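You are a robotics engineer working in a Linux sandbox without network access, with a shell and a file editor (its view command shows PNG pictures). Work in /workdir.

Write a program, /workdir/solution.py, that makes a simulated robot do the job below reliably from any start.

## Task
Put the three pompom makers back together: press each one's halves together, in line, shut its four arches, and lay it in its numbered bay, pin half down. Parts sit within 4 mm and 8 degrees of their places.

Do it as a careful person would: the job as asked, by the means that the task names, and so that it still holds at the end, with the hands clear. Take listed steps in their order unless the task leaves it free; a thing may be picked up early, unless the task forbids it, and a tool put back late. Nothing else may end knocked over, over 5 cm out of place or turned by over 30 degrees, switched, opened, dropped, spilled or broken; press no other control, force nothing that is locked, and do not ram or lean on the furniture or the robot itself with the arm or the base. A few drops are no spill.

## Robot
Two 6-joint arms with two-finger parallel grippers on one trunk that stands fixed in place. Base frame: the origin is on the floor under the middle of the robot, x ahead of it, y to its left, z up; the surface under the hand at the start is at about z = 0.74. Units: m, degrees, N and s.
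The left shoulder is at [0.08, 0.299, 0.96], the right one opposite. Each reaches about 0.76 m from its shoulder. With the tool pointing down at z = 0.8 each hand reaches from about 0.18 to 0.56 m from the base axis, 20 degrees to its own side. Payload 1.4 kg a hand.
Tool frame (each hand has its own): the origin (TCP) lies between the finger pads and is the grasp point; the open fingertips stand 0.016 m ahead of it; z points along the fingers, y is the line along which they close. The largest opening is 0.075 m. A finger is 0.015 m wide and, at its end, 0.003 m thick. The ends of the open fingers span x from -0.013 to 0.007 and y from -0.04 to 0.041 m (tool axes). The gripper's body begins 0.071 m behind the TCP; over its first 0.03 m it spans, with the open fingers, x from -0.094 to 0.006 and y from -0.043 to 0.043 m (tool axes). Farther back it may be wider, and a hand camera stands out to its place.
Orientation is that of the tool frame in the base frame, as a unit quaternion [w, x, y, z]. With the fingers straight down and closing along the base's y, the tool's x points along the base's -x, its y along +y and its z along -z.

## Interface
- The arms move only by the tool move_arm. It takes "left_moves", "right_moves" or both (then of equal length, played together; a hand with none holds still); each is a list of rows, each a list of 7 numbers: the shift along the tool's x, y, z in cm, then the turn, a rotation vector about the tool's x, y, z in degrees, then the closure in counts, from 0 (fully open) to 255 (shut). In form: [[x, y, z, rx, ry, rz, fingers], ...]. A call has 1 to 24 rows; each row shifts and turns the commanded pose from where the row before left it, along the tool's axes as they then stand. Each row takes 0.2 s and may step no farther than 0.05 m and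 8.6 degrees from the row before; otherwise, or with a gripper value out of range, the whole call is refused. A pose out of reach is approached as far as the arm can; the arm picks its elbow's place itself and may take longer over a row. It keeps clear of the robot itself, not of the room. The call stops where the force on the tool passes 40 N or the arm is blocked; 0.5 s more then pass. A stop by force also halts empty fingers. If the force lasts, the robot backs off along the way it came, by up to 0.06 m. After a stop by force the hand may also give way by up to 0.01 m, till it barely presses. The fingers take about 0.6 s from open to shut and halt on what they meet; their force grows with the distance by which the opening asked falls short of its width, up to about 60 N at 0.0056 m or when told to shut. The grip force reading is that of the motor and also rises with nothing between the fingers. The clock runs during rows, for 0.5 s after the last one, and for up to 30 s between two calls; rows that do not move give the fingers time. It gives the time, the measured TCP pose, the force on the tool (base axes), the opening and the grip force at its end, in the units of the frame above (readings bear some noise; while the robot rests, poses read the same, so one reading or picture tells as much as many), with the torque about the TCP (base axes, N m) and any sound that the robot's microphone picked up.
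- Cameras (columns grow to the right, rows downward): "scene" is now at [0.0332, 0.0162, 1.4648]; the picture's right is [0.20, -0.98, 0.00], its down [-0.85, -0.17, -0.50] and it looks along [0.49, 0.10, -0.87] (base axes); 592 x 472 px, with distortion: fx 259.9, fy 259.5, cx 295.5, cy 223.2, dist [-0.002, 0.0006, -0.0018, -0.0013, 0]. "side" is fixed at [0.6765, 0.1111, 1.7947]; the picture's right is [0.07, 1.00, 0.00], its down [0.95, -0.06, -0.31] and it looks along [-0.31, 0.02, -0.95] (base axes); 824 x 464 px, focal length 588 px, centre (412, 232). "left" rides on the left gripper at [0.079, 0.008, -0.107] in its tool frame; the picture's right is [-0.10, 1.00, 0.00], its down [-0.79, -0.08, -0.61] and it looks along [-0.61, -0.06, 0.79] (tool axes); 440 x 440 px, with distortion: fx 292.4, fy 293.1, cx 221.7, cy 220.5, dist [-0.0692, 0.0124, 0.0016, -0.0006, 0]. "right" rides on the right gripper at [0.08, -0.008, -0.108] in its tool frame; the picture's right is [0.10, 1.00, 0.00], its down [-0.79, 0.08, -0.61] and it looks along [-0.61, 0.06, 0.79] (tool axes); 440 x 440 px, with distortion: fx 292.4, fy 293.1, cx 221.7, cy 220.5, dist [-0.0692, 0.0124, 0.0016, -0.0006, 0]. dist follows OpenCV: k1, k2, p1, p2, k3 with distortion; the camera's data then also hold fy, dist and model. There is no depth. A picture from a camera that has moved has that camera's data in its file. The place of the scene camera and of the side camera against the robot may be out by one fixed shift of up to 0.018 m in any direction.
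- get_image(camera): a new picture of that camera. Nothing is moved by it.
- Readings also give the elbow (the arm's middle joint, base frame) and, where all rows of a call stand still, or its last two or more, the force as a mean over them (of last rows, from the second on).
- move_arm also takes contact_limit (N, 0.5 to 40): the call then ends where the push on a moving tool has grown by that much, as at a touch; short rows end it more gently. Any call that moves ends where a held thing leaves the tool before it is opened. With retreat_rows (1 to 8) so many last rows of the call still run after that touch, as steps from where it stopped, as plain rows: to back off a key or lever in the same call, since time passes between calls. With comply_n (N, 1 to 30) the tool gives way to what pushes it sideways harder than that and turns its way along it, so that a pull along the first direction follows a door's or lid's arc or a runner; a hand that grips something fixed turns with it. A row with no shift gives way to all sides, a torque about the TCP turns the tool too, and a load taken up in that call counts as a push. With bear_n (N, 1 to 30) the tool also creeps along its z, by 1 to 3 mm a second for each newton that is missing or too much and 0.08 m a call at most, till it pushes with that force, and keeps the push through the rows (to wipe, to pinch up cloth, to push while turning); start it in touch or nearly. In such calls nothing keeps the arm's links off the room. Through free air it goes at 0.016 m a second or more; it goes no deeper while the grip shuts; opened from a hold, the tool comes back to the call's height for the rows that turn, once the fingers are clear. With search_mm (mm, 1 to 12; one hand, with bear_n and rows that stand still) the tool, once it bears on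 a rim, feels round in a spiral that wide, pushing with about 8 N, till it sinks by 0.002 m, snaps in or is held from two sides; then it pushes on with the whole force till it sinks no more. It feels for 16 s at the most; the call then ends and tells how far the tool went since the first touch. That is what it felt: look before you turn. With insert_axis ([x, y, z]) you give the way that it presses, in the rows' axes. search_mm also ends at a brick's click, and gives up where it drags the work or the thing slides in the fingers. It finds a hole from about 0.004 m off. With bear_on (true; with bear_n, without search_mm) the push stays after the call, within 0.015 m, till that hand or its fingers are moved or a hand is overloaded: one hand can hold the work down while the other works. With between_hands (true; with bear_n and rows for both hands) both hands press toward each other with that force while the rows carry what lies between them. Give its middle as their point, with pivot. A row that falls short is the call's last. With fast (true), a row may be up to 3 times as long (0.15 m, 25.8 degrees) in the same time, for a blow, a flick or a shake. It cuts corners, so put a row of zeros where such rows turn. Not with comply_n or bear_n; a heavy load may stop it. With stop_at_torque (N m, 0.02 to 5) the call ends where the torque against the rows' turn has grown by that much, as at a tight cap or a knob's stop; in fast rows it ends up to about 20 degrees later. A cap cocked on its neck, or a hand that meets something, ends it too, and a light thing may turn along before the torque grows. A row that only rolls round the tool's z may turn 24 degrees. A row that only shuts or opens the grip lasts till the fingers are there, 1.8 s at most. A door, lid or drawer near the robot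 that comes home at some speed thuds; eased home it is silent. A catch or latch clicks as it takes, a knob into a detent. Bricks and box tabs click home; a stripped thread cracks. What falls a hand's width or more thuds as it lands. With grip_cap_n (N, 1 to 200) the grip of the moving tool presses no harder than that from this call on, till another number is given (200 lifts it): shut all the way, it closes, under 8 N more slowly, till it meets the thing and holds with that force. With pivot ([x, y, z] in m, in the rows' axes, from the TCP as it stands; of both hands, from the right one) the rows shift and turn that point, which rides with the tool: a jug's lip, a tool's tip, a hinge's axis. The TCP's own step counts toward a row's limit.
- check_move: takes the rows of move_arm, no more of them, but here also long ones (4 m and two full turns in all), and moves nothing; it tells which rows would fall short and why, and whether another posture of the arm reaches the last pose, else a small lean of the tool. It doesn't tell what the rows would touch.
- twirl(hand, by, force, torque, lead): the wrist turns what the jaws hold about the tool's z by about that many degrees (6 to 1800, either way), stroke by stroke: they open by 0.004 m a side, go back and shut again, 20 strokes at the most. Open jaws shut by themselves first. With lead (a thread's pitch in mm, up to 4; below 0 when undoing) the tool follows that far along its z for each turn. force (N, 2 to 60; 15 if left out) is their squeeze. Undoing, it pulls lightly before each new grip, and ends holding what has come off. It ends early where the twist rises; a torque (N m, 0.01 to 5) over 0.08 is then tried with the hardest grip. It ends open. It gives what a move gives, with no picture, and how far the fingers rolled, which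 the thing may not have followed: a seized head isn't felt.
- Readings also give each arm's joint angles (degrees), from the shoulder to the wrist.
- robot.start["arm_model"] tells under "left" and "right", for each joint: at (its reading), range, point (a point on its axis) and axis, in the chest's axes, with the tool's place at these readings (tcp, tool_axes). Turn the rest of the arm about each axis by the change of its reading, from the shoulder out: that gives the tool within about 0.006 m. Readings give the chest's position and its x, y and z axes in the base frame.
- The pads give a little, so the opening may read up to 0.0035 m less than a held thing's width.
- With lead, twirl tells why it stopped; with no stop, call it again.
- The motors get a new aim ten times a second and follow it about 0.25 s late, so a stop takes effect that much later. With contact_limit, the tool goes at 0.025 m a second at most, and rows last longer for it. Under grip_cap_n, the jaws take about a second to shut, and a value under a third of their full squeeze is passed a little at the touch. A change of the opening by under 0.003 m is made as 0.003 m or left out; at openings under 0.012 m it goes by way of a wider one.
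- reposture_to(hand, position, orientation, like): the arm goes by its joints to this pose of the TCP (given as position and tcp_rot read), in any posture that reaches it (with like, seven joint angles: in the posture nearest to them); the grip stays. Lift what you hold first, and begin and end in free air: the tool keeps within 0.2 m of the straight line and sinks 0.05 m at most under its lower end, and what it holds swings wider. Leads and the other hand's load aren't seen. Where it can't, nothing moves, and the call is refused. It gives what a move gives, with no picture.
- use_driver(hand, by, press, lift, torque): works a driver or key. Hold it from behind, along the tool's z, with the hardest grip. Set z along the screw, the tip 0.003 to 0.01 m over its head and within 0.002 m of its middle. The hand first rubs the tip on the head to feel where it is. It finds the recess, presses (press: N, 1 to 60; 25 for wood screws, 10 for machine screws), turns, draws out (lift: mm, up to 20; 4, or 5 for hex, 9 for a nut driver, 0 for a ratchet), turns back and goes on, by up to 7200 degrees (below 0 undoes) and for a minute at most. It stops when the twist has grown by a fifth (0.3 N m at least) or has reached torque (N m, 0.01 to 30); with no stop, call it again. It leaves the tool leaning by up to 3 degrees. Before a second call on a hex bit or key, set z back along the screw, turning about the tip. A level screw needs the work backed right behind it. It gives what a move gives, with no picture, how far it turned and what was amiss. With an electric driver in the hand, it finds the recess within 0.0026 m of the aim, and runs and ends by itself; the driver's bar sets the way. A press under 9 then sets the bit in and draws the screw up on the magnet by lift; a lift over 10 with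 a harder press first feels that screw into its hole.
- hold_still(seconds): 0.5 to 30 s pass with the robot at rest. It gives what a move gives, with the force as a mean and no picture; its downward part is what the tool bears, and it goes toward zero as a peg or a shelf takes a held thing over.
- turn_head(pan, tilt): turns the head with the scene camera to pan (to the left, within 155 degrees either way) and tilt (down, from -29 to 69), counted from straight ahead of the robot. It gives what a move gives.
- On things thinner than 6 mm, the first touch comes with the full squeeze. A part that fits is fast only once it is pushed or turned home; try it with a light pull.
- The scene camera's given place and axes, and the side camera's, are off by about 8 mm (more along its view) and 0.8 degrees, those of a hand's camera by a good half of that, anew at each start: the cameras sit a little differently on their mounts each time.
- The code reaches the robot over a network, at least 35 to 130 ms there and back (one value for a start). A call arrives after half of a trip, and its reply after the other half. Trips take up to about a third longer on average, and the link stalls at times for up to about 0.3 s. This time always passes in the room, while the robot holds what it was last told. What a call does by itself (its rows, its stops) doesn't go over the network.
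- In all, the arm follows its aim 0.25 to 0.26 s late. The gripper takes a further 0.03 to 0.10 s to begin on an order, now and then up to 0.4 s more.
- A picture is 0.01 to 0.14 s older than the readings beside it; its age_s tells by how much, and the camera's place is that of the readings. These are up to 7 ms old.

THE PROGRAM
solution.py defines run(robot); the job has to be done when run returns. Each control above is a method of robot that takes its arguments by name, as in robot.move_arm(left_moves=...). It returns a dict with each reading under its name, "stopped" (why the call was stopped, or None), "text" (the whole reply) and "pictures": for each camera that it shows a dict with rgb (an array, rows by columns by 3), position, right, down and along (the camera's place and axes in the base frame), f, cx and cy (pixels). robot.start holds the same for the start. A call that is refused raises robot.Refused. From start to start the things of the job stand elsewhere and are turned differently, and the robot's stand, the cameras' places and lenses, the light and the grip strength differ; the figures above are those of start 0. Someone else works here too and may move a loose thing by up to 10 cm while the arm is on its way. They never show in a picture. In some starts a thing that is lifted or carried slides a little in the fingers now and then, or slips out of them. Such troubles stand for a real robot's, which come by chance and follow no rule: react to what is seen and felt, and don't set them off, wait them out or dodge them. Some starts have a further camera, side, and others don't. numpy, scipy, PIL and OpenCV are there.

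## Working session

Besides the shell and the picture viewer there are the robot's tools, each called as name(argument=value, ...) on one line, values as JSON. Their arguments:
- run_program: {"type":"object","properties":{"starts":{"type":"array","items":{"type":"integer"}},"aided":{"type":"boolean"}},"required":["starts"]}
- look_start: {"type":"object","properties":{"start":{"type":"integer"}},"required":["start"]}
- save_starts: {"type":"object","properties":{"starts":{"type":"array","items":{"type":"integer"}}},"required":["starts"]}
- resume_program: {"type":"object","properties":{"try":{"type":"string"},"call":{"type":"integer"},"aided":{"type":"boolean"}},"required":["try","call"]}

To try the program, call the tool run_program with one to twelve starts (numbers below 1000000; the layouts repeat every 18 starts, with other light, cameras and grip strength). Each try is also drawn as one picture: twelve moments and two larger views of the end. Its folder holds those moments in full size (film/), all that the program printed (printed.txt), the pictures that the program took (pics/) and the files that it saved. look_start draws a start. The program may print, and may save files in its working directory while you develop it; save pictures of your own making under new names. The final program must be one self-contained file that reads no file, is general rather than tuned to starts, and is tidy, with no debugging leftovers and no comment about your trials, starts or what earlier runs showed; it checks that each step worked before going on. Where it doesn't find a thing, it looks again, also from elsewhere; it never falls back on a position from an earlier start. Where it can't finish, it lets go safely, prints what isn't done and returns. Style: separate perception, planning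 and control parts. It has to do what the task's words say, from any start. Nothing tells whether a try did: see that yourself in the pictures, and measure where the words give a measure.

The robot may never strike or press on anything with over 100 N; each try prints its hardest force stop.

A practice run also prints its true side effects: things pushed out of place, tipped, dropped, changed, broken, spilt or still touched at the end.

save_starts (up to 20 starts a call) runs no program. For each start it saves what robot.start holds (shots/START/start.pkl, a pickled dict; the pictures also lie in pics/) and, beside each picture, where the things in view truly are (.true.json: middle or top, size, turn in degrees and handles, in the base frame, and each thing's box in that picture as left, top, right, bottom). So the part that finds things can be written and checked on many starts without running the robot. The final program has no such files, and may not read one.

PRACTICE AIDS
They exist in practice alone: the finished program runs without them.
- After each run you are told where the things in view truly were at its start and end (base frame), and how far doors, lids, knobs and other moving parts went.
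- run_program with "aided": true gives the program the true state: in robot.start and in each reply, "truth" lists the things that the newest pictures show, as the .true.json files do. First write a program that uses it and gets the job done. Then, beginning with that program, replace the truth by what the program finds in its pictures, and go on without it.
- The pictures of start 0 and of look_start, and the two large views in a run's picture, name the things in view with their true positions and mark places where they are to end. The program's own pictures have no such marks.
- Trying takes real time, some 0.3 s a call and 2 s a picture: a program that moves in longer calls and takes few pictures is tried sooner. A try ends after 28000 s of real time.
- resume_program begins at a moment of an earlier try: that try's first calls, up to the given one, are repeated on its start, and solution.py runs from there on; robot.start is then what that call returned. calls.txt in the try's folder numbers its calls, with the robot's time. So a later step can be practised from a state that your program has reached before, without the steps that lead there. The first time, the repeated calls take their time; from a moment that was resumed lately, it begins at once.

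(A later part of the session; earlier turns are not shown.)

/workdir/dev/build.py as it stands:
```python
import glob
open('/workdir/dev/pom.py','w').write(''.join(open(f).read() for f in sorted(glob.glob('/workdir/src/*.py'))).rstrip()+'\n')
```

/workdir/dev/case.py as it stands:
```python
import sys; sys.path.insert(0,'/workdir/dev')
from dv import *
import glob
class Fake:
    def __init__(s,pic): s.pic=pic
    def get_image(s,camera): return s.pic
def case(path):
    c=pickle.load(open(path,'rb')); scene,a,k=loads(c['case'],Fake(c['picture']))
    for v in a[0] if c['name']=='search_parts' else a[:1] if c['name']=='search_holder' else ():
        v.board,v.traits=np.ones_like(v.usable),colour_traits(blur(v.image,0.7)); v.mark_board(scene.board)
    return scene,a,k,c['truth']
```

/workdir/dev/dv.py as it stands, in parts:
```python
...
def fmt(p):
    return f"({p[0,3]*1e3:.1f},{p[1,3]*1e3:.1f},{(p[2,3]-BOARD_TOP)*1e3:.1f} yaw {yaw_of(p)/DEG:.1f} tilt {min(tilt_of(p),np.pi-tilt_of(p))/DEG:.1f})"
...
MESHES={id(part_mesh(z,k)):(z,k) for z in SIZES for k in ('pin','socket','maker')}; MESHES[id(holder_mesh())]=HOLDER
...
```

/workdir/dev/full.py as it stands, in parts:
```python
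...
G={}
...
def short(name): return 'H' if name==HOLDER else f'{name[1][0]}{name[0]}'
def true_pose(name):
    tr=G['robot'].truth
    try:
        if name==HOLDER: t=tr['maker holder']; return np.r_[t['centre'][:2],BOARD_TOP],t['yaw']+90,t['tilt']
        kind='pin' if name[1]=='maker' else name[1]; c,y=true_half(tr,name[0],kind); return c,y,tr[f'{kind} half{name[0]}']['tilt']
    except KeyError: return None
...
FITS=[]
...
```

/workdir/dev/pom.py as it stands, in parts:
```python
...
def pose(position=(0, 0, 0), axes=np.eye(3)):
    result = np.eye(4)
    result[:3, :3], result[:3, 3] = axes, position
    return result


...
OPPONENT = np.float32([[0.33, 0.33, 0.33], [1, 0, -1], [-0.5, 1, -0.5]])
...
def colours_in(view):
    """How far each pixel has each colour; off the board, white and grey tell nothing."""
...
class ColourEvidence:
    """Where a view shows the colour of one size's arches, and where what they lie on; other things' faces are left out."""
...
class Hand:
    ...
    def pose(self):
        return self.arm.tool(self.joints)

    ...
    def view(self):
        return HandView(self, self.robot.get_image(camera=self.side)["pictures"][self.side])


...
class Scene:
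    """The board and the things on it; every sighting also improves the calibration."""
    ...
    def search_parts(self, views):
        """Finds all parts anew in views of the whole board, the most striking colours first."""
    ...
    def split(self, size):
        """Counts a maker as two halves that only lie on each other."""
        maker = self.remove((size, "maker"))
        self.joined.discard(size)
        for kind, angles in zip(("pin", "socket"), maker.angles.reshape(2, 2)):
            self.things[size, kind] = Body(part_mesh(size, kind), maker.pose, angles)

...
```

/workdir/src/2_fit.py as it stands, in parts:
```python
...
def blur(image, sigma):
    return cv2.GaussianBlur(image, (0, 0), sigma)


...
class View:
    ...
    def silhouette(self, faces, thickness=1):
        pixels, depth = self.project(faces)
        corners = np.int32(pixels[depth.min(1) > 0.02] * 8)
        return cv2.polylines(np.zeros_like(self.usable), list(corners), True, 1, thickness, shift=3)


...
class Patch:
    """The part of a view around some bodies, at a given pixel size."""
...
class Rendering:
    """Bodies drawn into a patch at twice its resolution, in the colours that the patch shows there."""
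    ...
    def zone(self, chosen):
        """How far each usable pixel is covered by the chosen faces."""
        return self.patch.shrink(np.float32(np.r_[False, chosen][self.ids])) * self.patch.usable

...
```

```bash
cd /workdir/dev; export OMP_NUM_THREADS=1; python build.py; cat > e8.py <<'EOF'
"""Statistics of the colour tests for true and false sightings."""
from case import *
import full
from full import G, true_pose, FITS, short
class R: n=0; last={}
rows=[]
_bo=ColourEvidence.bears_out
def bo(self,body):
    faces, arches = body.faces(), body.mesh.link > 0
    hub = self.view.silhouette(faces[~arches]) * self.weight
    rest = self.view.silhouette(faces[arches]) * self.weight * (1 - hub)
    c=colours_in(self.view); av=lambda x,w: np.average(x,weights=w+1e-6); L=self.view.traits[...,2]
    name=MESHES[id(body.mesh)]; ts=[true_pose((name[0],k)) for k in ('pin','socket')]; d=min(np.linalg.norm(t[0][:2]-body.pose[:2,3]) for t in ts if t)
    f=[f for f in FITS if f[2][0].body is body][0]; ag=f[2][0].agreement
    dr=Rendering(Patch(self.view,[body],1,True),[body]+self.view.fingers); p=dr.patch
    near = (blur(dr.zone(dr.owner == 0), 1.5) > 0.08) & (blur(p.usable, 1.5) > 0.9)
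    hp=lambda im: (lambda i:((i-blur(i,2.5))@OPPONENT.T)[near])(blur(im,0.7))
    s,dn,b=hp(p.image),hp(dr.image),hp(np.float32(dr.background)); cor=lambda s,d:(s*d).sum()/np.sqrt((s*s).sum()*(d*d).sum())
    ok=_bo(self,body)
    if name[0]==38 or d>0.025 or not ok:
        print(tag,short(name),'T' if d<0.025 else 'F',ok,f'ag {ag:.2f} nobg {cor(s-b,dn-b):.2f} grey {av(self.grey,hub):.2f} alike {av(self.alike,rest):.2f} plain {av(c["plain"],hub):.2f} table {av(c["table"],hub):.2f} Lhub {av(L,hub):.2f} Larch {av(L,rest):.2f} seen {hub.sum():.0f}',fmt(body.pose),flush=True)
    return ok
ColourEvidence.bears_out=bo
files=[f for x in 'start0/c020 start0/c159 start0/c290 start0/c732 start0/c841 start0/c971 start101/c019 start101/c063 start101/c583 start104/c019 start104/c401 start104/c560 start3/c020 start3/c892 start3/c927 start3/c652'.split() for f in glob.glob(f'/workdir/runs/023_{x}_search_parts.pkl')]
for f in files[int(sys.argv[1])::2]:
    s,a,k,tr=case(f); r=R(); r.truth=tr; G['robot']=r; tag=f[18:-17]; FITS.clear(); Scene.search_parts.__wrapped__(s,*a)
EOF
(python e8.py 0 > ../tmp/e8_0.txt 2>&1 & python e8.py 1 > ../tmp/e8_1.txt 2>&1; wait); sort ../tmp/e8_[01].txt | sed 's/ tilt.*//' | cut -c1-170
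```

```text
start0/c020 p38 T False ag 0.72 nobg 0.73 grey 0.39 alike 0.71 plain 0.41 table 0.00 Lhub -0.25 Larch 0.13 seen 733 (350.8,-232.5,13.3 yaw 96.2
start0/c020 p38 T True ag 0.75 nobg 0.75 grey 0.41 alike 0.75 plain 0.42 table 0.00 Lhub -0.26 Larch 0.14 seen 771 (352.0,-231.3,11.4 yaw 96.9
start0/c020 p38 T True ag 0.97 nobg 0.97 grey 0.54 alike 0.91 plain 0.66 table 0.00 Lhub -0.14 Larch 0.51 seen 609 (388.5,205.7,13.5 yaw 8.6
start0/c020 p58 F True ag 0.85 nobg 0.85 grey 0.54 alike 0.69 plain 0.55 table 0.00 Lhub -0.22 Larch -0.40 seen 723 (477.5,-165.4,13.2 yaw 138.0
start0/c020 s38 T True ag 0.87 nobg 0.86 grey 0.42 alike 0.92 plain 0.57 table 0.00 Lhub -0.09 Larch 0.52 seen 618 (391.2,205.0,0.3 yaw 8.7
start0/c020 s38 T True ag 0.89 nobg 0.89 grey 0.66 alike 0.68 plain 0.68 table 0.00 Lhub -0.10 Larch 0.10 seen 779 (350.2,-233.3,0.7 yaw 98.0
start0/c020 s58 F True ag 0.92 nobg 0.92 grey 0.73 alike 0.72 plain 0.74 table 0.00 Lhub -0.14 Larch -0.42 seen 737 (481.8,-169.5,-2.2 yaw 138.5
start0/c159 m38 T True ag 0.72 nobg 0.73 grey 0.56 alike 0.48 plain 0.63 table 0.00 Lhub -0.11 Larch -0.12 seen 1265 (363.5,45.7,24.5 yaw 128.3
start0/c159 m38 T True ag 0.76 nobg 0.76 grey 0.69 alike 0.59 plain 0.74 table 0.00 Lhub -0.07 Larch -0.05 seen 1245 (370.6,44.3,20.5 yaw -65.9
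start0/c159 m38 T True ag 0.88 nobg 0.89 grey 0.71 alike 0.52 plain 0.75 table 0.00 Lhub -0.09 Larch 0.00 seen 1178 (373.5,45.6,17.7 yaw 114.8
start0/c290 m38 T True ag 0.71 nobg 0.73 grey 0.60 alike 0.43 plain 0.66 table 0.00 Lhub -0.13 Larch -0.18 seen 1377 (365.4,46.5,20.8 yaw 124.6
start0/c290 m38 T True ag 0.88 nobg 0.88 grey 0.59 alike 0.31 plain 0.71 table 0.00 Lhub -0.02 Larch -0.16 seen 1549 (371.6,46.8,18.4 yaw 114.5
start0/c732 m38 T True ag 0.83 nobg 0.81 grey 0.63 alike 0.33 plain 0.66 table 0.00 Lhub -0.07 Larch -0.02 seen 673 (493.4,-64.3,24.1 yaw 131.2
start0/c841 m38 F False ag 0.83 nobg 0.87 grey 0.05 alike 0.15 plain 0.19 table 0.20 Lhub 0.21 Larch 0.12 seen 690 (568.4,269.5,24.1 yaw 90.0
start0/c841 m38 F False ag 0.92 nobg 0.95 grey 0.04 alike 0.13 plain 0.21 table 0.09 Lhub 0.18 Larch 0.10 seen 495 (569.8,310.3,9.3 yaw 104.3
start0/c841 m38 T False ag 0.68 nobg 0.75 grey 0.59 alike 0.10 plain 0.60 table 0.00 Lhub -0.06 Larch 0.00 seen 707 (521.5,-73.6,5.9 yaw 178.4
start0/c841 m38 T True ag 0.65 nobg 0.66 grey 0.43 alike 0.24 plain 0.47 table 0.00 Lhub -0.15 Larch -0.16 seen 1165 (489.5,-74.8,26.4 yaw 135.6
start0/c841 m38 T True ag 0.73 nobg 0.73 grey 0.60 alike 0.41 plain 0.65 table 0.00 Lhub -0.06 Larch 0.00 seen 742 (499.0,-66.0,18.9 yaw 132.5
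start0/c841 m38 T True ag 0.76 nobg 0.75 grey 0.62 alike 0.41 plain 0.66 table 0.00 Lhub -0.08 Larch 0.04 seen 771 (497.4,-65.9,19.6 yaw 131.1
start0/c841 p38 F False ag 0.84 nobg 0.80 grey 0.05 alike 0.48 plain 0.20 table 0.19 Lhub 0.24 Larch 0.30 seen 275 (584.1,314.1,24.2 yaw 109.1
start0/c841 p38 T False ag 0.71 nobg 0.70 grey 0.32 alike 0.53 plain 0.33 table 0.00 Lhub -0.26 Larch -0.06 seen 379 (510.1,-84.4,17.8 yaw 9.2
start0/c841 p38 T True ag 0.70 nobg 0.72 grey 0.47 alike 0.42 plain 0.48 table 0.00 Lhub -0.10 Larch -0.07 seen 478 (504.0,-77.6,7.8 yaw 14.5
start0/c841 p38 T True ag 0.77 nobg 0.76 grey 0.57 alike 0.52 plain 0.65 table 0.00 Lhub -0.03 Larch -0.06 seen 562 (511.0,-62.8,23.6 yaw 127.0
start0/c841 p38 T True ag 0.85 nobg 0.87 grey 0.77 alike 0.68 plain 0.80 table 0.00 Lhub -0.05 Larch 0.00 seen 447 (508.1,-70.4,22.3 yaw 130.2
start0/c841 s38 F False ag 0.90 nobg 0.88 grey 0.08 alike 0.06 plain 0.39 table 0.20 Lhub 0.35 Larch 0.05 seen 258 (574.9,313.7,6.6 yaw 104.2
start0/c841 s38 T False ag 0.69 nobg 0.73 grey 0.35 alike 0.04 plain 0.35 table 0.00 Lhub -0.04 Larch -0.08 seen 449 (499.4,-90.4,-0.2 yaw 6.7
start0/c841 s38 T True ag 0.72 nobg 0.68 grey 0.53 alike 0.51 plain 0.54 table 0.00 Lhub -0.08 Larch -0.15 seen 440 (520.7,-81.2,4.3 yaw -4.7
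start0/c971 m38 F False ag 0.82 nobg 0.81 grey 0.16 alike 0.98 plain 0.19 table 0.69 Lhub 0.43 Larch 0.49 seen 503 (596.4,214.7,26.7 yaw 96.1
start0/c971 m38 F False ag 0.90 nobg 0.90 grey 0.03 alike 0.10 plain 0.14 table 0.29 Lhub 0.23 Larch 0.07 seen 535 (582.5,195.2,16.1 yaw 99.8
start0/c971 m38 T False ag 0.76 nobg 0.78 grey 0.29 alike 0.17 plain 0.36 table 0.00 Lhub -0.11 Larch 0.06 seen 475 (515.7,-48.5,21.3 yaw 22.2
start0/c971 m38 T True ag 0.75 nobg 0.74 grey 0.59 alike 0.33 plain 0.63 table 0.00 Lhub -0.11 Larch -0.03 seen 995 (515.9,-71.0,7.1 yaw 128.6
start0/c971 m38 T True ag 0.84 nobg 0.86 grey 0.55 alike 0.37 plain 0.56 table 0.00 Lhub -0.15 Larch -0.14 seen 771 (494.3,-69.2,22.8 yaw 128.1
start0/c971 p38 T False ag 0.81 nobg 0.81 grey 0.33 alike 0.60 plain 0.34 table 0.00 Lhub -0.27 Larch -0.19 seen 386 (493.9,-66.3,18.4 yaw 125.3
start0/c971 p38 T True ag 0.79 nobg 0.79 grey 0.64 alike 0.68 plain 0.68 table 0.00 Lhub -0.09 Larch -0.02 seen 579 (507.1,-66.8,25.4 yaw 130.6
start0/c971 s38 T True ag 0.71 nobg 0.75 grey 0.70 alike 0.54 plain 0.70 table 0.00 Lhub -0.10 Larch -0.08 seen 387 (509.2,-65.3,8.4 yaw 122.9
start101/c019 p38 T True ag 0.72 nobg 0.80 grey 0.62 alike 0.96 plain 0.22 table 0.55 Lhub 0.12 Larch 0.34 seen 235 (482.8,-563.6,14.9 yaw 79.9
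start101/c019 p38 T True ag 0.77 nobg 0.77 grey 0.52 alike 0.92 plain 0.32 table 0.22 Lhub -0.16 Larch 0.30 seen 528 (484.1,-561.6,16.1 yaw 82.9
start101/c019 p38 T True ag 0.97 nobg 0.97 grey 0.58 alike 0.85 plain 0.69 table 0.00 Lhub -0.15 Larch 0.50 seen 742 (396.7,-52.2,17.0 yaw 173.2
start101/c019 s38 T True ag 0.85 nobg 0.84 grey 0.46 alike 0.89 plain 0.60 table 0.00 Lhub -0.07 Larch 0.54 seen 740 (401.6,-48.9,-2.9 yaw 171.7
start101/c019 s38 T True ag 0.89 nobg 0.92 grey 0.80 alike 0.96 plain 0.35 table 0.54 Lhub 0.08 Larch 0.35 seen 191 (484.1,-563.3,0.5 yaw 76.8
start101/c063 p38 T False ag 0.80 nobg 0.84 grey 0.34 alike 0.88 plain 0.35 table 0.00 Lhub -0.28 Larch 0.23 seen 462 (552.1,-505.4,9.0 yaw 81.4
start101/c063 p38 T True ag 0.79 nobg 0.79 grey 0.42 alike 0.87 plain 0.42 table 0.00 Lhub -0.22 Larch 0.20 seen 467 (545.9,-501.8,16.0 yaw 82.1
start101/c063 p38 T True ag 0.96 nobg 0.95 grey 0.57 alike 0.84 plain 0.63 table 0.00 Lhub -0.23 Larch 0.36 seen 844 (403.2,-29.8,15.7 yaw 124.5
start101/c063 p38 T True ag 0.96 nobg 0.95 grey 0.57 alike 0.84 plain 0.63 table 0.00 Lhub -0.23 Larch 0.36 seen 845 (403.2,-29.8,15.7 yaw 124.4
start101/c063 s38 F False ag 0.76 nobg 0.75 grey 0.00 alike 0.98 plain 0.00 table 0.70 Lhub 0.44 Larch 0.61 seen 107 (505.2,-572.5,-4.1 yaw 69.9
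start101/c063 s38 T False ag 0.65 nobg 0.64 grey 0.06 alike 0.81 plain 0.13 table 0.00 Lhub 0.03 Larch 0.38 seen 804 (410.1,-25.9,4.0 yaw 121.7
start101/c063 s38 T False ag 0.79 nobg 0.78 grey 0.25 alike 0.84 plain 0.36 table 0.00 Lhub -0.02 Larch 0.43 seen 761 (402.5,-27.7,5.5 yaw 118.8
start101/c063 s38 T True ag 0.89 nobg 0.90 grey 0.69 alike 0.85 plain 0.69 table 0.00 Lhub -0.12 Larch 0.19 seen 460 (546.0,-502.0,1.6 yaw 80.4
start101/c583 m38 T True ag 0.88 nobg 0.81 grey 0.76 alike 0.56 plain 0.77 table 0.01 Lhub -0.07 Larch -0.01 seen 517 (589.1,-58.8,25.4 yaw 0.9
start104/c019 p38 F True ag 0.75 nobg 0.79 grey 0.51 alike 0.39 plain 0.69 table 0.00 Lhub 0.10 Larch 0.08 seen 552 (550.2,-363.8,12.8 yaw 83.5
start104/c019 p38 F True ag 0.76 nobg 0.80 grey 0.48 alike 0.36 plain 0.68 table 0.00 Lhub 0.12 Larch 0.07 seen 514 (547.5,-363.7,13.2 yaw 82.7
start104/c019 p38 T True ag 0.71 nobg 0.78 grey 0.69 alike 0.86 plain 0.20 table 0.50 Lhub -0.28 Larch 0.22 seen 481 (540.3,-416.5,18.4 yaw 89.5
start104/c019 p38 T True ag 0.75 nobg 0.81 grey 0.67 alike 0.94 plain 0.14 table 0.57 Lhub -0.07 Larch 0.21 seen 438 (542.1,-421.0,12.0 yaw 90.2
start104/c019 p38 T True ag 0.96 nobg 0.96 grey 0.54 alike 0.90 plain 0.65 table 0.00 Lhub -0.19 Larch 0.51 seen 786 (441.5,176.3,14.6 yaw 53.2
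start104/c019 p38 T True ag 0.96 nobg 0.96 grey 0.55 alike 0.90 plain 0.65 table 0.00 Lhub -0.19 Larch 0.51 seen 785 (441.5,176.3,14.6 yaw 53.3
start104/c019 p58 F True ag 0.82 nobg 0.82 grey 0.58 alike 0.71 plain 0.59 table 0.00 Lhub -0.23 Larch -0.43 seen 659 (580.5,-241.2,14.4 yaw 13.3
start104/c019 s38 F False ag 0.79 nobg 0.81 grey 0.27 alike 0.79 plain 0.38 table 0.00 Lhub 0.09 Larch 0.15 seen 499 (549.9,-364.6,-0.3 yaw 80.3
start104/c019 s38 F False ag 0.80 nobg 0.83 grey 0.29 alike 0.80 plain 0.40 table 0.00 Lhub 0.08 Larch 0.14 seen 541 (551.7,-364.6,-0.2 yaw 79.4
start104/c019 s38 T False ag 0.77 nobg 0.75 grey 0.38 alike 0.83 plain 0.51 table 0.00 Lhub -0.12 Larch 0.48 seen 695 (453.3,183.3,-5.8 yaw 54.0
start104/c019 s38 T False ag 0.77 nobg 0.76 grey 0.37 alike 0.82 plain 0.50 table 0.00 Lhub -0.12 Larch 0.46 seen 695 (450.3,181.2,-1.5 yaw 53.5
start104/c019 s38 T False ag 0.87 nobg 0.86 grey 0.35 alike 0.91 plain 0.49 table 0.00 Lhub -0.12 Larch 0.52 seen 839 (441.8,176.2,5.5 yaw 52.5
start104/c019 s38 T False ag 0.87 nobg 0.86 grey 0.35 alike 0.91 plain 0.49 table 0.00 Lhub -0.12 Larch 0.52 seen 840 (441.8,176.2,5.6 yaw 52.5
start104/c019 s38 T True ag 0.88 nobg 0.91 grey 0.88 alike 0.92 plain 0.17 table 0.75 Lhub -0.07 Larch 0.21 seen 341 (545.4,-421.2,-2.2 yaw 93.7
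start104/c019 s48 T False ag 0.81 nobg 0.81 grey 0.39 alike 0.77 plain 0.39 table 0.00 Lhub -0.19 Larch -0.09 seen 707 (571.5,392.2,-11.0 yaw 13.3
start104/c019 s58 F True ag 0.92 nobg 0.92 grey 0.71 alike 0.73 plain 0.72 table 0.00 Lhub -0.14 Larch -0.45 seen 650 (584.9,-240.8,-0.7 yaw 13.5
start104/c401 m38 F False ag 0.78 nobg 0.89 grey 0.04 alike 0.16 plain 0.18 table 0.19 Lhub 0.22 Larch 0.10 seen 662 (672.2,230.1,11.9 yaw 98.3
start104/c401 m38 F False ag 0.86 nobg 0.73 grey 0.04 alike 0.02 plain 0.03 table 0.33 Lhub 0.21 Larch 0.01 seen 808 (682.4,168.2,4.4 yaw 94.6
start104/c401 m38 F False ag 0.93 nobg 0.94 grey 0.05 alike 0.14 plain 0.20 table 0.10 Lhub 0.17 Larch 0.09 seen 545 (663.9,247.9,14.5 yaw 94.2
start104/c401 m38 F False ag 0.93 nobg 0.95 grey 0.05 alike 0.15 plain 0.20 table 0.11 Lhub 0.18 Larch 0.10 seen 562 (663.0,248.4,15.4 yaw 93.9
start104/c401 m38 T True ag 0.68 nobg 0.72 grey 0.55 alike 0.28 plain 0.61 table 0.00 Lhub -0.08 Larch -0.24 seen 1539 (446.3,-18.3,22.4 yaw 103.3
start104/c401 m38 T True ag 0.71 nobg 0.73 grey 0.57 alike 0.31 plain 0.64 table 0.00 Lhub -0.07 Larch -0.22 seen 1463 (450.9,-14.9,13.5 yaw 108.4
start104/c401 m38 T True ag 0.74 nobg 0.75 grey 0.61 alike 0.36 plain 0.69 table 0.00 Lhub -0.04 Larch -0.16 seen 1492 (448.3,-14.6,16.2 yaw 109.0
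start104/c401 p38 F False ag 0.75 nobg 0.88 grey 0.07 alike 0.98 plain 0.30 table 0.24 Lhub 0.31 Larch 0.61 seen 363 (683.2,231.1,27.1 yaw 99.8
start104/c401 p38 F False ag 0.84 nobg 0.91 grey 0.08 alike 0.98 plain 0.31 table 0.31 Lhub 0.35 Larch 0.61 seen 337 (689.6,250.4,24.1 yaw 92.9
start104/c401 p38 T True ag 0.70 nobg 0.72 grey 0.66 alike 0.54 plain 0.69 table 0.00 Lhub -0.08 Larch 0.02 seen 878 (454.5,-14.1,23.8 yaw 93.3
start104/c401 s38 F False ag 0.79 nobg 0.87 grey 0.03 alike 0.94 plain 0.23 table 0.71 Lhub 0.59 Larch 0.58 seen 352 (692.1,190.2,5.0 yaw 99.9
start104/c560 m38 T True ag 0.84 nobg 0.85 grey 0.73 alike 0.61 plain 0.74 table 0.00 Lhub -0.09 Larch 0.07 seen 985 (481.6,-32.8,15.4 yaw 118.6
start104/c560 p58 F False ag 0.63 nobg 0.66 grey 0.33 alike 0.54 plain 0.35 table 0.00 Lhub -0.07 Larch -0.36 seen 793 (517.5,-51.3,8.5 yaw 85.5
start3/c020 p38 T True ag 0.63 nobg 0.72 grey 0.54 alike 0.93 plain 0.16 table 0.39 Lhub -0.23 Larch 0.23 seen 560 (542.2,-367.6,16.7 yaw 4.3
start3/c020 p38 T True ag 0.96 nobg 0.96 grey 0.64 alike 0.93 plain 0.70 table 0.00 Lhub -0.19 Larch 0.37 seen 718 (433.8,74.5,18.2 yaw 83.6
start3/c020 s38 T False ag 0.75 nobg 0.73 grey 0.18 alike 0.91 plain 0.28 table 0.00 Lhub -0.00 Larch 0.38 seen 759 (433.3,74.7,11.1 yaw 76.6
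start3/c020 s38 T False ag 0.81 nobg 0.80 grey 0.35 alike 0.95 plain 0.48 table 0.00 Lhub -0.03 Larch 0.49 seen 742 (440.8,69.0,-6.6 yaw 80.3
start3/c020 s38 T True ag 0.88 nobg 0.93 grey 0.83 alike 0.79 plain 0.14 table 0.76 Lhub -0.07 Larch 0.17 seen 561 (543.3,-368.6,0.2 yaw 4.4
start3/c020 s48 T False ag 0.83 nobg 0.83 grey 0.39 alike 0.76 plain 0.39 table 0.00 Lhub -0.19 Larch -0.03 seen 567 (605.0,447.0,-1.6 yaw 46.4
start3/c020 s48 T False ag 0.86 nobg 0.87 grey 0.36 alike 0.70 plain 0.35 table 0.00 Lhub -0.22 Larch -0.11 seen 300 (605.2,450.4,1.3 yaw 46.6
start3/c652 p38 T True ag 0.96 nobg 0.96 grey 0.64 alike 0.95 plain 0.70 table 0.00 Lhub -0.21 Larch 0.43 seen 821 (440.9,-30.2,14.2 yaw 109.9
start3/c652 s38 T True ag 0.90 nobg 0.94 grey 0.85 alike 0.81 plain 0.20 table 0.72 Lhub -0.08 Larch 0.18 seen 479 (546.7,-369.0,-3.6 yaw 5.8
start3/c892 m38 T False ag 0.64 nobg 0.63 grey 0.37 alike 0.74 plain 0.46 table 0.00 Lhub -0.10 Larch 0.37 seen 1394 (433.5,-25.7,13.5 yaw 116.2
start3/c892 m38 T True ag 0.72 nobg 0.69 grey 0.40 alike 0.89 plain 0.49 table 0.00 Lhub -0.10 Larch 0.38 seen 1297 (438.4,-23.8,5.5 yaw 107.8
start3/c892 p38 F False ag 0.78 nobg 0.78 grey 0.32 alike 0.43 plain 0.76 table 0.00 Lhub 0.28 Larch 0.16 seen 953 (424.9,26.9,10.0 yaw 105.3
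start3/c892 p38 F False ag 0.78 nobg 0.78 grey 0.32 alike 0.43 plain 0.76 table 0.00 Lhub 0.28 Larch 0.16 seen 953 (424.9,26.9,10.0 yaw 105.3
start3/c892 p38 F False ag 0.80 nobg 0.78 grey 0.27 alike 0.44 plain 0.72 table 0.00 Lhub 0.26 Larch 0.15 seen 973 (420.2,31.8,11.7 yaw 105.3
start3/c892 p38 F False ag 0.80 nobg 0.78 grey 0.27 alike 0.44 plain 0.72 table 0.00 Lhub 0.26 Larch 0.15 seen 973 (420.2,31.8,11.7 yaw 105.3
start3/c892 p38 F False ag 0.84 nobg 0.84 grey 0.32 alike 0.83 plain 0.51 table 0.00 Lhub 0.08 Larch 0.47 seen 716 (455.8,-80.5,12.1 yaw 101.6
start3/c892 p38 F False ag 0.84 nobg 0.84 grey 0.32 alike 0.83 plain 0.51 table 0.00 Lhub 0.08 Larch 0.47 seen 716 (455.8,-80.5,12.1 yaw 101.6
start3/c892 p38 F False ag 0.94 nobg 0.93 grey 0.07 alike 0.50 plain 0.10 table 0.00 Lhub 0.03 Larch 0.22 seen 765 (421.3,-68.5,17.0 yaw 33.7
start3/c892 p38 F False ag 0.95 nobg 0.94 grey 0.07 alike 0.47 plain 0.09 table 0.00 Lhub 0.03 Larch 0.21 seen 803 (426.8,-68.2,9.4 yaw 32.6
start3/c892 p38 F True ag 0.69 nobg 0.69 grey 0.41 alike 0.85 plain 0.56 table 0.00 Lhub 0.03 Larch 0.45 seen 793 (458.0,-83.8,14.0 yaw 103.4
start3/c892 p38 F True ag 0.69 nobg 0.69 grey 0.41 alike 0.85 plain 0.56 table 0.00 Lhub 0.03 Larch 0.45 seen 793 (458.0,-83.8,14.0 yaw 103.4
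start3/c892 p38 F True ag 0.90 nobg 0.90 grey 0.42 alike 0.36 plain 0.58 table 0.00 Lhub 0.04 Larch 0.21 seen 836 (454.2,-80.3,16.6 yaw 103.8
start3/c892 p38 T True ag 0.96 nobg 0.96 grey 0.65 alike 0.94 plain 0.73 table 0.00 Lhub -0.22 Larch 0.43 seen 882 (438.5,-26.1,14.9 yaw 110.7
start3/c892 p38 T True ag 0.96 nobg 0.96 grey 0.65 alike 0.94 plain 0.73 table 0.00 Lhub -0.22 Larch 0.43 seen 882 (438.5,-26.1,15.0 yaw 110.8
start3/c892 p38 T True ag 0.96 nobg 0.96 grey 0.65 alike 0.94 plain 0.73 table 0.00 Lhub -0.22 Larch 0.43 seen 882 (438.6,-26.2,14.8 yaw 110.7
start3/c892 p38 T True ag 0.96 nobg 0.96 grey 0.65 alike 0.94 plain 0.73 table 0.00 Lhub -0.22 Larch 0.43 seen 884 (438.8,-26.2,14.7 yaw 110.8
start3/c892 p38 T True ag 0.96 nobg 0.96 grey 0.65 alike 0.94 plain 0.73 table 0.00 Lhub -0.22 Larch 0.43 seen 888 (438.1,-25.9,15.3 yaw 110.8
start3/c892 p38 T True ag 0.96 nobg 0.96 grey 0.65 alike 0.94 plain 0.73 table 0.00 Lhub -0.22 Larch 0.43 seen 888 (438.1,-25.9,15.3 yaw 110.9
start3/c892 s38 F False ag 0.64 nobg 0.61 grey 0.34 alike 0.32 plain 0.83 table 0.00 Lhub 0.32 Larch 0.05 seen 725 (454.6,-77.0,1.6 yaw 111.1
start3/c892 s38 F False ag 0.79 nobg 0.78 grey 0.07 alike 0.75 plain 0.13 table 0.00 Lhub 0.03 Larch 0.35 seen 833 (421.4,-71.5,8.0 yaw 41.7
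start3/c892 s38 F False ag 0.81 nobg 0.79 grey 0.06 alike 0.69 plain 0.12 table 0.00 Lhub 0.04 Larch 0.33 seen 851 (429.2,-70.6,-5.5 yaw 38.5
start3/c892 s38 T False ag 0.63 nobg 0.62 grey 0.29 alike 0.90 plain 0.39 table 0.00 Lhub -0.06 Larch 0.44 seen 832 (449.4,-32.4,-6.2 yaw 113.6
start3/c892 s38 T False ag 0.66 nobg 0.64 grey 0.34 alike 0.96 plain 0.47 table 0.00 Lhub -0.05 Larch 0.46 seen 834 (452.7,-34.5,-10.7 yaw 107.3
start3/c892 s38 T False ag 0.66 nobg 0.64 grey 0.38 alike 0.92 plain 0.50 table 0.00 Lhub -0.06 Larch 0.44 seen 852 (447.3,-31.8,-5.6 yaw 109.8
start3/c892 s38 T False ag 0.72 nobg 0.72 grey 0.36 alike 0.83 plain 0.49 table 0.00 Lhub -0.05 Larch 0.41 seen 896 (432.3,-25.2,9.6 yaw 110.5
start3/c892 s38 T False ag 0.75 nobg 0.75 grey 0.23 alike 0.93 plain 0.34 table 0.00 Lhub -0.04 Larch 0.43 seen 871 (436.5,-24.2,7.3 yaw 103.9
start3/c892 s38 T True ag 0.64 nobg 0.66 grey 0.48 alike 0.65 plain 0.49 table 0.00 Lhub -0.22 Larch 0.31 seen 874 (426.1,-15.8,-3.3 yaw 123.2
start3/c892 s38 T True ag 0.66 nobg 0.65 grey 0.52 alike 0.80 plain 0.57 table 0.00 Lhub -0.20 Larch 0.28 seen 1030 (422.8,-17.8,8.0 yaw 116.2
start3/c927 m38 F False ag 0.62 nobg 0.64 grey 0.23 alike 0.57 plain 0.46 table 0.00 Lhub 0.12 Larch -0.03 seen 1169 (450.2,-81.8,5.3 yaw 101.2
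start3/c927 m38 F False ag 0.67 nobg 0.64 grey 0.22 alike 0.40 plain 0.40 table 0.00 Lhub 0.12 Larch 0.24 seen 1364 (476.3,-103.3,5.3 yaw 100.3
start3/c927 m38 T False ag 0.72 nobg 0.71 grey 0.35 alike 0.75 plain 0.42 table 0.00 Lhub -0.09 Larch 0.34 seen 1137 (433.6,-27.2,14.3 yaw 119.3
start3/c927 p38 F False ag 0.80 nobg 0.79 grey 0.32 alike 0.41 plain 0.76 table 0.00 Lhub 0.27 Larch 0.16 seen 862 (425.7,27.4,8.6 yaw 105.1
start3/c927 p38 F False ag 0.80 nobg 0.79 grey 0.32 alike 0.41 plain 0.76 table 0.00 Lhub 0.27 Larch 0.16 seen 862 (425.7,27.4,8.6 yaw 105.1
start3/c927 p38 F False ag 0.80 nobg 0.80 grey 0.15 alike 0.38 plain 0.70 table 0.00 Lhub 0.36 Larch 0.14 seen 866 (421.8,26.8,7.8 yaw 105.6
start3/c927 p38 F False ag 0.80 nobg 0.80 grey 0.15 alike 0.38 plain 0.70 table 0.00 Lhub 0.36 Larch 0.14 seen 866 (421.8,26.8,7.8 yaw 105.6
start3/c927 p38 F False ag 0.82 nobg 0.82 grey 0.36 alike 0.85 plain 0.51 table 0.00 Lhub 0.03 Larch 0.46 seen 668 (453.1,-81.2,16.4 yaw 103.7
start3/c927 p38 F False ag 0.82 nobg 0.82 grey 0.36 alike 0.85 plain 0.51 table 0.00 Lhub 0.03 Larch 0.46 seen 668 (453.1,-81.2,16.4 yaw 103.7
start3/c927 p38 F False ag 0.85 nobg 0.76 grey 0.15 alike 1.00 plain 0.03 table 0.83 Lhub 0.45 Larch 0.58 seen 219 (711.7,184.9,18.3 yaw 96.8
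start3/c927 p38 F False ag 0.86 nobg 0.91 grey 0.08 alike 0.97 plain 0.38 table 0.55 Lhub 0.51 Larch 0.53 seen 299 (704.5,188.6,27.1 yaw 102.2
start3/c927 p38 F False ag 0.91 nobg 0.90 grey 0.08 alike 0.70 plain 0.10 table 0.00 Lhub 0.02 Larch 0.27 seen 929 (427.6,-71.2,12.4 yaw 36.6
start3/c927 p38 F False ag 0.95 nobg 0.95 grey 0.07 alike 0.51 plain 0.10 table 0.00 Lhub 0.02 Larch 0.21 seen 698 (422.4,-68.2,15.7 yaw 32.4
start3/c927 p38 F True ag 0.75 nobg 0.76 grey 0.43 alike 0.84 plain 0.55 table 0.00 Lhub 0.02 Larch 0.46 seen 768 (457.7,-82.7,13.8 yaw 103.3
start3/c927 p38 F True ag 0.75 nobg 0.76 grey 0.43 alike 0.84 plain 0.55 table 0.00 Lhub 0.02 Larch 0.46 seen 768 (457.7,-82.7,13.8 yaw 103.3
start3/c927 p38 T True ag 0.96 nobg 0.95 grey 0.65 alike 0.95 plain 0.72 table 0.00 Lhub -0.22 Larch 0.43 seen 805 (439.3,-26.4,14.2 yaw 110.8
start3/c927 p38 T True ag 0.96 nobg 0.95 grey 0.65 alike 0.95 plain 0.72 table 0.00 Lhub -0.22 Larch 0.43 seen 806 (439.4,-26.4,14.1 yaw 110.7
start3/c927 p38 T True ag 0.96 nobg 0.96 grey 0.65 alike 0.94 plain 0.71 table 0.00 Lhub -0.22 Larch 0.41 seen 816 (438.3,-26.0,15.4 yaw 110.9
start3/c927 p38 T True ag 0.96 nobg 0.96 grey 0.65 alike 0.94 plain 0.71 table 0.00 Lhub -0.22 Larch 0.42 seen 816 (438.3,-26.0,15.4 yaw 110.8
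start3/c927 p38 T True ag 0.96 nobg 0.96 grey 0.65 alike 0.95 plain 0.72 table 0.00 Lhub -0.22 Larch 0.42 seen 806 (439.2,-26.3,14.3 yaw 110.7
start3/c927 p38 T True ag 0.96 nobg 0.96 grey 0.65 alike 0.95 plain 0.72 table 0.00 Lhub -0.22 Larch 0.42 seen 807 (439.2,-26.3,14.4 yaw 110.7
start3/c927 p38 T True ag 0.96 nobg 0.96 grey 0.65 alike 0.95 plain 0.72 table 0.00 Lhub -0.22 Larch 0.43 seen 806 (439.2,-26.3,14.3 yaw 110.7
start3/c927 s38 F False ag 0.64 nobg 0.63 grey 0.37 alike 0.26 plain 0.74 table 0.00 Lhub 0.24 Larch 0.03 seen 679 (452.2,-81.3,-0.7 yaw 101.8
start3/c927 s38 F False ag 0.64 nobg 0.63 grey 0.37 alike 0.26 plain 0.74 table 0.00 Lhub 0.24 Larch 0.03 seen 679 (452.2,-81.3,-0.7 yaw 101.8
start3/c927 s38 F False ag 0.75 nobg 0.72 grey 0.09 alike 0.60 plain 0.15 table 0.00 Lhub 0.02 Larch 0.27 seen 896 (438.7,-78.5,-9.4 yaw 45.2
start3/c927 s38 F False ag 0.82 nobg 0.89 grey 0.30 alike 0.93 plain 0.03 table 0.97 Lhub 0.44 Larch 0.53 seen 264 (714.3,193.7,4.8 yaw 98.6
start3/c927 s38 F False ag 0.83 nobg 0.83 grey 0.07 alike 0.74 plain 0.13 table 0.00 Lhub 0.02 Larch 0.35 seen 768 (419.5,-70.4,8.3 yaw 36.1
start3/c927 s38 F False ag 0.88 nobg 0.81 grey 0.07 alike 0.10 plain 0.05 table 0.77 Lhub 0.46 Larch 0.08 seen 221 (701.3,194.1,-0.2 yaw 103.1
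start3/c927 s38 T False ag 0.69 nobg 0.66 grey 0.31 alike 0.96 plain 0.45 table 0.00 Lhub -0.03 Larch 0.44 seen 766 (452.9,-32.0,-11.3 yaw 106.5
start3/c927 s38 T False ag 0.69 nobg 0.66 grey 0.31 alike 0.96 plain 0.45 table 0.00 Lhub -0.03 Larch 0.44 seen 772 (452.8,-32.0,-11.2 yaw 106.4
start3/c927 s38 T False ag 0.82 nobg 0.81 grey 0.20 alike 0.90 plain 0.30 table 0.00 Lhub -0.03 Larch 0.41 seen 677 (435.8,-25.4,10.5 yaw 102.9
start3/c927 s38 T True ag 0.63 nobg 0.64 grey 0.54 alike 0.72 plain 0.59 table 0.00 Lhub -0.20 Larch 0.35 seen 887 (428.7,-23.9,1.4 yaw 115.7
start3/c927 s38 T True ag 0.67 nobg 0.66 grey 0.52 alike 0.79 plain 0.58 table 0.00 Lhub -0.19 Larch 0.27 seen 951 (421.4,-18.8,11.2 yaw 115.9
start3/c927 s38 T True ag 0.67 nobg 0.68 grey 0.53 alike 0.82 plain 0.60 table 0.00 Lhub -0.17 Larch 0.39 seen 998 (428.3,-22.1,5.0 yaw 115.4
start3/c927 s38 T True ag 0.74 nobg 0.75 grey 0.49 alike 0.81 plain 0.55 table 0.00 Lhub -0.19 Larch 0.48 seen 936 (433.7,-29.0,-7.0 yaw 119.8
start3/c927 s38 T True ag 0.80 nobg 0.79 grey 0.44 alike 0.96 plain 0.59 table 0.00 Lhub -0.08 Larch 0.57 seen 902 (441.9,-30.3,-6.2 yaw 108.6
start3/c927 s38 T True ag 0.80 nobg 0.79 grey 0.45 alike 0.96 plain 0.58 table 0.00 Lhub -0.08 Larch 0.57 seen 894 (442.0,-30.3,-6.2 yaw 108.6
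```

```bash
cd /workdir; for s in 0 3 101 104; do echo == $s; grep -E '!!!|BENCH|JOINED|SHUT|SEATED' runs/023_start$s/log.txt | grep -v BENCH | cut -c1-170; done
```

```text
== 0
#105 t=187 JOINED 38 (57.1s) [ 0. -0.  1.  0.]
#140 t=265 SHUT 38 FAILED (74.0s) [11.2, 0.0, 3.5, 12.9]
#140 t=265 !!! Looking again, because the 38 mm maker is not where it was.
#159 t=308 !!! Looking again, because not all parts were found.
#176 t=355 !!! Looking again, because not all parts were found.
#255 t=511 JOINED 48 (62.8s) [-0.  0.  1.  0.]
#270 t=554 SHUT 48 FAILED (30.0s) [0.0, 169.0, 168.1, 0.0]
#270 t=554 !!! Looking again, because the left hand was stopped: stopped in row 6 (left hand): the force on the tool passed its limit at 40 N (the readings are from after
#294 t=633 SHUT 48 FAILED (17.8s) [0.0, 169.0, 168.1, 0.0]
#294 t=633 !!! Looking again, because the 48 mm maker is not where it was.
#318 t=717 SHUT 48 FAILED (19.7s) [0.0, 169.0, 168.1, 0.0]
#318 t=717 !!! Looking again, because the 48 mm maker is not where it was.
#428 t=930 JOINED 58 (74.0s) [ 0.33  0.    1.   -1.  ]
#461 t=1007 SHUT 58 (69.7s) [2.8, -0.0, 0.0, 0.0]
#497 t=1066 SEATED 58 (65.9s) [-1.3 1.4 1.8 | 0.0 0.5 0.2] bay [-1.    2.33  1.  ] 1 tt0 [0.0, 0.0, 0.0, 0.0] [0. 0. 1. 0.]
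#511 t=1100 !!! Looking again, because not all parts were found.
#528 t=1149 !!! Looking again, because not all parts were found.
#545 t=1200 !!! Looking again, because not all parts were found.
#596 t=1314 SHUT 38 FAILED (8.0s) [0.0, 0.0, -0.0, 0.0]
#596 t=1314 !!! Looking again, because the 38 mm maker is not where it was.
#620 t=1392 SHUT 38 FAILED (22.4s) [0.0, 0.0, -0.0, 0.0]
#620 t=1392 !!! Looking again, because the 38 mm maker is not where it was.
#695 t=1574 SHUT 48 (74.8s) [0.0, 0.0, 0.0, 0.0]
#712 t=1605 SEATED 48 FAILED (29.2s) [-126.2 -186.3 -7.6 | 0.2 0.2 -73.5] bay [-130.33 -201.     -7.  ] -70 tt0 [0.0, -0.0, -0.0, 58.6] [0. 0. 1. 0.]
#712 t=1605 !!! Looking again, because the left hand was stopped: out of reach.
#817 t=1829 SEATED 48 FAILED (264.3s) None bay [ 0. -0. 21.] 0 tt2 [-0.0, -0.0, -0.0, 58.9] [-1.  0.  1.  0.]
#817 t=1829 !!! Looking again, because the 48 mm maker does not go home on the holder.
#873 t=1957 SEATED 48 (72.4s) [1.3 0.0 1.0 | 0.0 0.1 -0.2] bay [1. 1. 1.] -1 tt0 [0.0, 0.0, 0.0, 0.0] [-0.  0.  1.  0.]
#886 t=1991 !!! Looking again, because not all parts were found.
#903 t=2040 !!! Looking again, because not all parts were found.
#920 t=2094 !!! Looking again, because not all parts were found.
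#937 t=2146 !!! Looking again, because not all parts were found.
#954 t=2201 !!! Looking again, because not all parts were found.
#971 t=2256 !!! Looking again, because not all parts were found.
#989 t=2312 !!! Looking again, because not all parts were found.
#995 t=2331 !!! The 38 mm maker is NOT done.
#995 t=2331 !!! The 48 mm maker lies shut in its bay.
#995 t=2331 !!! The 58 mm maker lies shut in its bay.
== 3
#46 t=103 JOINED 38 FAILED (9.4s) [ 108.67 -416.    -16.     75.  ]
#46 t=103 !!! Looking again, because the 38 mm socket half is not where it was.
#66 t=164 JOINED 38 FAILED (10.4s) [ 108.67 -416.    -16.     75.  ]
#66 t=164 !!! Looking again, because the 38 mm socket half is not where it was.
#176 t=353 JOINED 48 (67.0s) [0. 0. 1. 0.]
#208 t=427 SHUT 48 (70.1s) [0.0, 0.0, 0.0, 0.0]
#239 t=477 SEATED 48 (54.1s) [-0.8 1.0 1.7 | 0.2 0.2 0.2] bay [0. 2. 1.] 0 tt0 [0.0, 0.0, 0.0, 0.0] [0. 0. 1. 0.]
#306 t=605 JOINED 58 (59.1s) [0. 0. 1. 0.]
#338 t=680 SHUT 58 (71.7s) [4.6, 0.0, 0.0, 0.0]
#397 t=798 SEATED 58 FAILED (196.7s) None bay [-1.    2.33 17.  ] 1 tt4 [-0.0, -0.0, -0.0, -0.0] [ 0.   -0.33  1.    0.  ]
#397 t=798 !!! Looking again, because the 58 mm maker does not go home on the holder.
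#479 t=953 SEATED 58 FAILED (140.2s) None bay [-3.  0.  6.] 2 tt2 [0.1, -0.0, -0.0, -0.0] [0.   0.33 1.   0.  ]
#479 t=953 !!! Looking again, because the 58 mm maker is not over the holder.
#536 t=1066 SEATED 58 (69.9s) [1.9 0.5 0.7 | 0.3 0.2 1.4] bay [2.   0.67 1.  ] 0 tt0 [0.0, -0.0, 0.0, 0.0] [0.   0.33 1.   0.  ]
#573 t=1149 JOINED 38 FAILED (11.1s) [ 105. -337.  -16.   76.]
#573 t=1149 !!! Looking again, because the 38 mm socket half is not where it was.
#593 t=1202 JOINED 38 FAILED (9.0s) [ 105. -337.  -16.   76.]
#593 t=1202 !!! Looking again, because the 38 mm socket half is not where it was.
#638 t=1293 SEATED 48 (63.8s) [2.2 0.4 1.0 | 0.1 0.3 0.8] bay [2.   1.67 1.  ] 1 tt0 [0.0, 0.0, 0.0, -0.0] [0. 0. 1. 0.]
#655 t=1339 JOINED 38 FAILED (9.0s) [ 104.67 -337.    -16.     76.  ]
#655 t=1339 !!! Looking again, because the 38 mm socket half is not where it was.
#675 t=1394 JOINED 38 FAILED (8.6s) [ 104.67 -337.    -16.     76.  ]
#675 t=1394 !!! Looking again, because the 38 mm socket half is not where it was.
#709 t=1475 SEATED 58 FAILED (47.5s) None bay [ 7.  4. 42.] -2 tt1 [-0.0, -0.0, -0.0, -0.0] [ 0. -0.  1.  1.]
#709 t=1475 !!! Looking again, because the 58 mm maker is not over the holder.
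#772 t=1601 SEATED 58 (96.2s) [1.2 1.7 0.4 | 0.2 0.0 -1.6] bay [-1.  2.  1.] -3 tt0 [0.0, 0.0, 0.0, 0.0] [0. 0. 1. 1.]
#788 t=1647 JOINED 38 FAILED (10.8s) [ 104.67 -337.    -16.     76.  ]
#788 t=1647 !!! Looking again, because the 38 mm socket half is not where it was.
#808 t=1697 JOINED 38 FAILED (9.6s) [ 104.67 -337.    -16.     76.  ]
#808 t=1697 !!! Looking again, because the 38 mm socket half is not where it was.
#827 t=1748 JOINED 38 FAILED (9.1s) [ 104.67 -337.    -16.     76.  ]
#827 t=1748 !!! Looking again, because the 38 mm socket half is not where it was.
#857 t=1823 JOINED 38 FAILED (28.8s) [ 105.33 -337.67  -18.     80.  ]
#857 t=1823 !!! Looking again, because the grip on the 38 mm socket half failed.
#874 t=1863 !!! Looking again, because not all parts were found.
#892 t=1918 !!! Looking again, because not all parts were found.
#910 t=1969 !!! Looking again, because not all parts were found.
#927 t=2020 !!! Looking again, because not all parts were found.
#933 t=2041 !!! The 38 mm maker is NOT done.
#933 t=2041 !!! The 48 mm maker lies shut in its bay.
#933 t=2041 !!! The 58 mm maker lies shut in its bay.
== 101
#46 t=92 JOINED 38 FAILED (7.5s) [ 118. -506.  -16.  -46.]
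#46 t=92 !!! Looking again, because the 38 mm socket half is not where it was.
#81 t=172 JOINED 38 FAILED (31.4s) [ -4.33 -51.    33.    -1.  ]
#81 t=172 !!! Looking again, because the 38 mm pin half is not where it was.
#189 t=366 JOINED 48 (64.0s) [0. 0. 1. 0.]
#218 t=439 SHUT 48 (68.0s) [0.0, 2.7, 0.0, 0.0]
#252 t=492 SEATED 48 (65.8s) [-0.7 0.5 1.1 | -0.1 -0.2 -0.5] bay [-1.    1.33  1.  ] -1 tt0 [0.0, 0.0, 0.0, 0.0] [0. 0. 1. 1.]
#323 t=621 JOINED 58 (57.3s) [0. 0. 1. 0.]
#353 t=695 SHUT 58 (70.2s) [3.0, 0.0, 0.0, 0.0]
#381 t=737 SEATED 58 (47.3s) [1.0 0.2 0.6 | 0.0 -0.3 -0.4] bay [1. 1. 1.] 0 tt0 [0.0, -0.0, 0.0, 0.0] [ 0.   -0.33  1.    0.  ]
#469 t=889 JOINED 38 (80.1s) [ 0.33  0.33  1.   -2.  ]
#537 t=1038 SHUT 38 (135.0s) [5.6, 0.0, 0.0, 3.1]
#569 t=1088 SEATED 38 (58.9s) [1.4 0.5 2.8 | -0.8 -0.4 1.0] bay [2.67 2.   1.  ] 3 tt0 [0.0, 0.0, 0.0, 0.0] [ 0.33 -0.    1.   -2.  ]
#587 t=1136 !!! The 38 mm maker lies shut in its bay.
#587 t=1136 !!! The 48 mm maker lies shut in its bay.
#587 t=1136 !!! The 58 mm maker lies shut in its bay.
== 104
#81 t=147 JOINED 38 (67.6s) [0.   0.33 1.   1.  ]
#115 t=226 SHUT 38 FAILED (69.6s) [0.0, 0.0, 0.0, 0.0]
#115 t=226 !!! Looking again, because the 38 mm maker is not where it was.
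#170 t=349 SHUT 38 FAILED (74.6s) [0.0, 0.0, 0.0, 0.0]
#170 t=349 !!! Looking again, because the 38 mm maker is not where it was.
#224 t=472 SHUT 38 FAILED (71.0s) [0.0, 0.0, 0.0, 0.0]
#224 t=472 !!! Looking again, because the 38 mm maker is not where it was.
#250 t=542 SHUT 38 FAILED (16.5s) [0.0, 0.0, 0.0, 0.0]
#250 t=542 !!! Looking again, because the 38 mm maker is not where it was.
#307 t=658 JOINED 58 FAILED (18.5s) [ 117.33 -414.33   25.    -83.  ]
#307 t=658 !!! Looking again, because a place is out of reach.
#381 t=805 JOINED 58 FAILED (51.1s) [-0.33 -0.33  1.   -1.  ]
#381 t=805 !!! Looking again, because the right hand's move was refused: row 1 steps farther than a row can; nothing moved.
#382 t=806 !!! While letting go: the right hand's move was refused: row 1 steps farther than a row can; nothing moved.
#382 t=806 !!! While letting go: the right hand's move was refused: row 1 steps farther than a row can; nothing moved.
#383 t=807 !!! While letting go: the right hand was stopped: stopped in row 1 (right hand): the force on the tool passed its limit at 40 N (the readings are from after th
#468 t=970 JOINED 48 (55.9s) [0. 0. 1. 0.]
#500 t=1048 SHUT 48 (72.6s) [0.0, 0.0, 0.0, 0.0]
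#546 t=1119 SEATED 48 (84.7s) [0.1 0.6 2.4 | 0.0 0.7 0.5] bay [2.19 0.81 1.  ] 1 tt0 [0.0, 0.0, 0.0, 0.0] [ 0.    0.33  1.   -1.  ]
#560 t=1152 !!! Looking again, because not all parts were found.
#578 t=1210 !!! Looking again, because not all parts were found.
#596 t=1268 !!! Looking again, because not all parts were found.
#631 t=1366 !!! Looking again, because the left hand was stopped: stopped in row 1 (left hand): the arm was blocked (hand on something outside); the commanded pose is now
#666 t=1453 !!! Looking again, because the left hand was stopped: stopped in row 1 (left hand): the arm was blocked (hand on something outside); the commanded pose is now
#689 t=1529 !!! Looking again, because the 58 mm pin half is not where it was.
#707 t=1573 !!! Looking again, because no way was found to carry the 38 mm maker.
#725 t=1637 !!! Looking again, because no way was found to carry the 38 mm maker.
#731 t=1668 !!! The 38 mm maker is NOT done.
#731 t=1668 !!! The 48 mm maker lies shut in its bay.
#731 t=1668 !!! The 58 mm maker is NOT done.
```

```bash
cd /workdir; cat dev/lg.sh; dev/lg.sh 023_start0 255 271 200; grep -A16 -E '^#270 ' runs/023_start0/calls_full.txt | cut -c1-700 | head -8; ls runs/023_start0/pics | sed -n '60,70p'; ls runs/023_start0/film
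```

```text
#!/bin/bash
# lg.sh run from to [width]
awk -v a=$2 -v b=$3 '{n=substr($1,2)+0} n>=a && n<=b' /workdir/runs/$1/log.txt | grep -v -E "holder True|BENCH" | sed -E 's/ t=[0-9]+//; s/\([0-9.]+s\) //; s/ ; [^>]*->/ ; .. ->/' | cut -c1-${4:-210}
#255  locate r m48 0.85[-0.4 0.5 0.8 | -0.2 -0.3 -0.1] -> (333.6,-232.3,16.7 yaw 110.0 tilt 0.2) [171. 169. 170. 168.] lm1 chi 0.6/0.0 err [ 0.56 -0.32  0.67] -0 tt0
#255 JOINED 48 [-0.  0.  1.  0.]
#256  shut r gap 0.4
#258  locate r m48 0.84[-1.3 -0.3 0.6 | 0.2 0.4 -0.0] -> (332.3,-232.9,16.8 yaw -70.0 tilt 0.2) [169. 169. 168. 170.] lm1 chi 0.8/0.0 err [-0.69 -0.93  0.84] 0 tt0
#259  shut l gap 0.7
#262  locate l m48 0.84[3.2 -1.5 0.0 | -0.3 0.3 -0.2] -> (334.3,-233.8,16.4 yaw -70.2 tilt 0.5) [169. 169. 168. 170.] lm2 chi 0.8/0.5 err [ 1.3  -1.83  0.39] -0 tt0
#266  bear r 10 [-1.7, 0.9, 9.5] (338.4,-246.2,45.0 yaw -175.3 tilt 34.6) ''
#270 SHUT 48 FAILED [0.0, 169.0, 168.1, 0.0]
#270 !!! Looking again, because the left hand was stopped: stopped in row 6 (left hand): the force on the tool passed its limit at 40 N (the readings are from after the stop); the commanded pose is no
#270 move_arm {'left_moves': 6} stopped=stopped in row 6 (left hand): the force on the tool passed its limit at 40 N (the readings are from after the stop); the commanded pose is now the measured one
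   clock: 553.6
left_position: [0.3597, -0.2259, 0.7779]
left_tcp_rot: [-0.069, -0.063, 0.939, -0.332]
left_contact_force: [1.9, -2.3, -0.4]
left_torque: [0.02, -0.01, 0.0]
left_finger_gap: 0.0007
left_grip_force: 0.2
1013_left.png
1016_right.json
1016_right.png
1018_right.json
1018_right.png
1020_right.json
1020_right.png
1026_left.json
1026_left.png
1028_left.json
1028_left.png
00_0s.png
01_65s.png
02_117s.png
03_187s.png
04_299s.png
05_490s.png
06_831s.png
07_1027s.png
08_1267s.png
09_1564s.png
10_1932s.png
11_2331s.png
```

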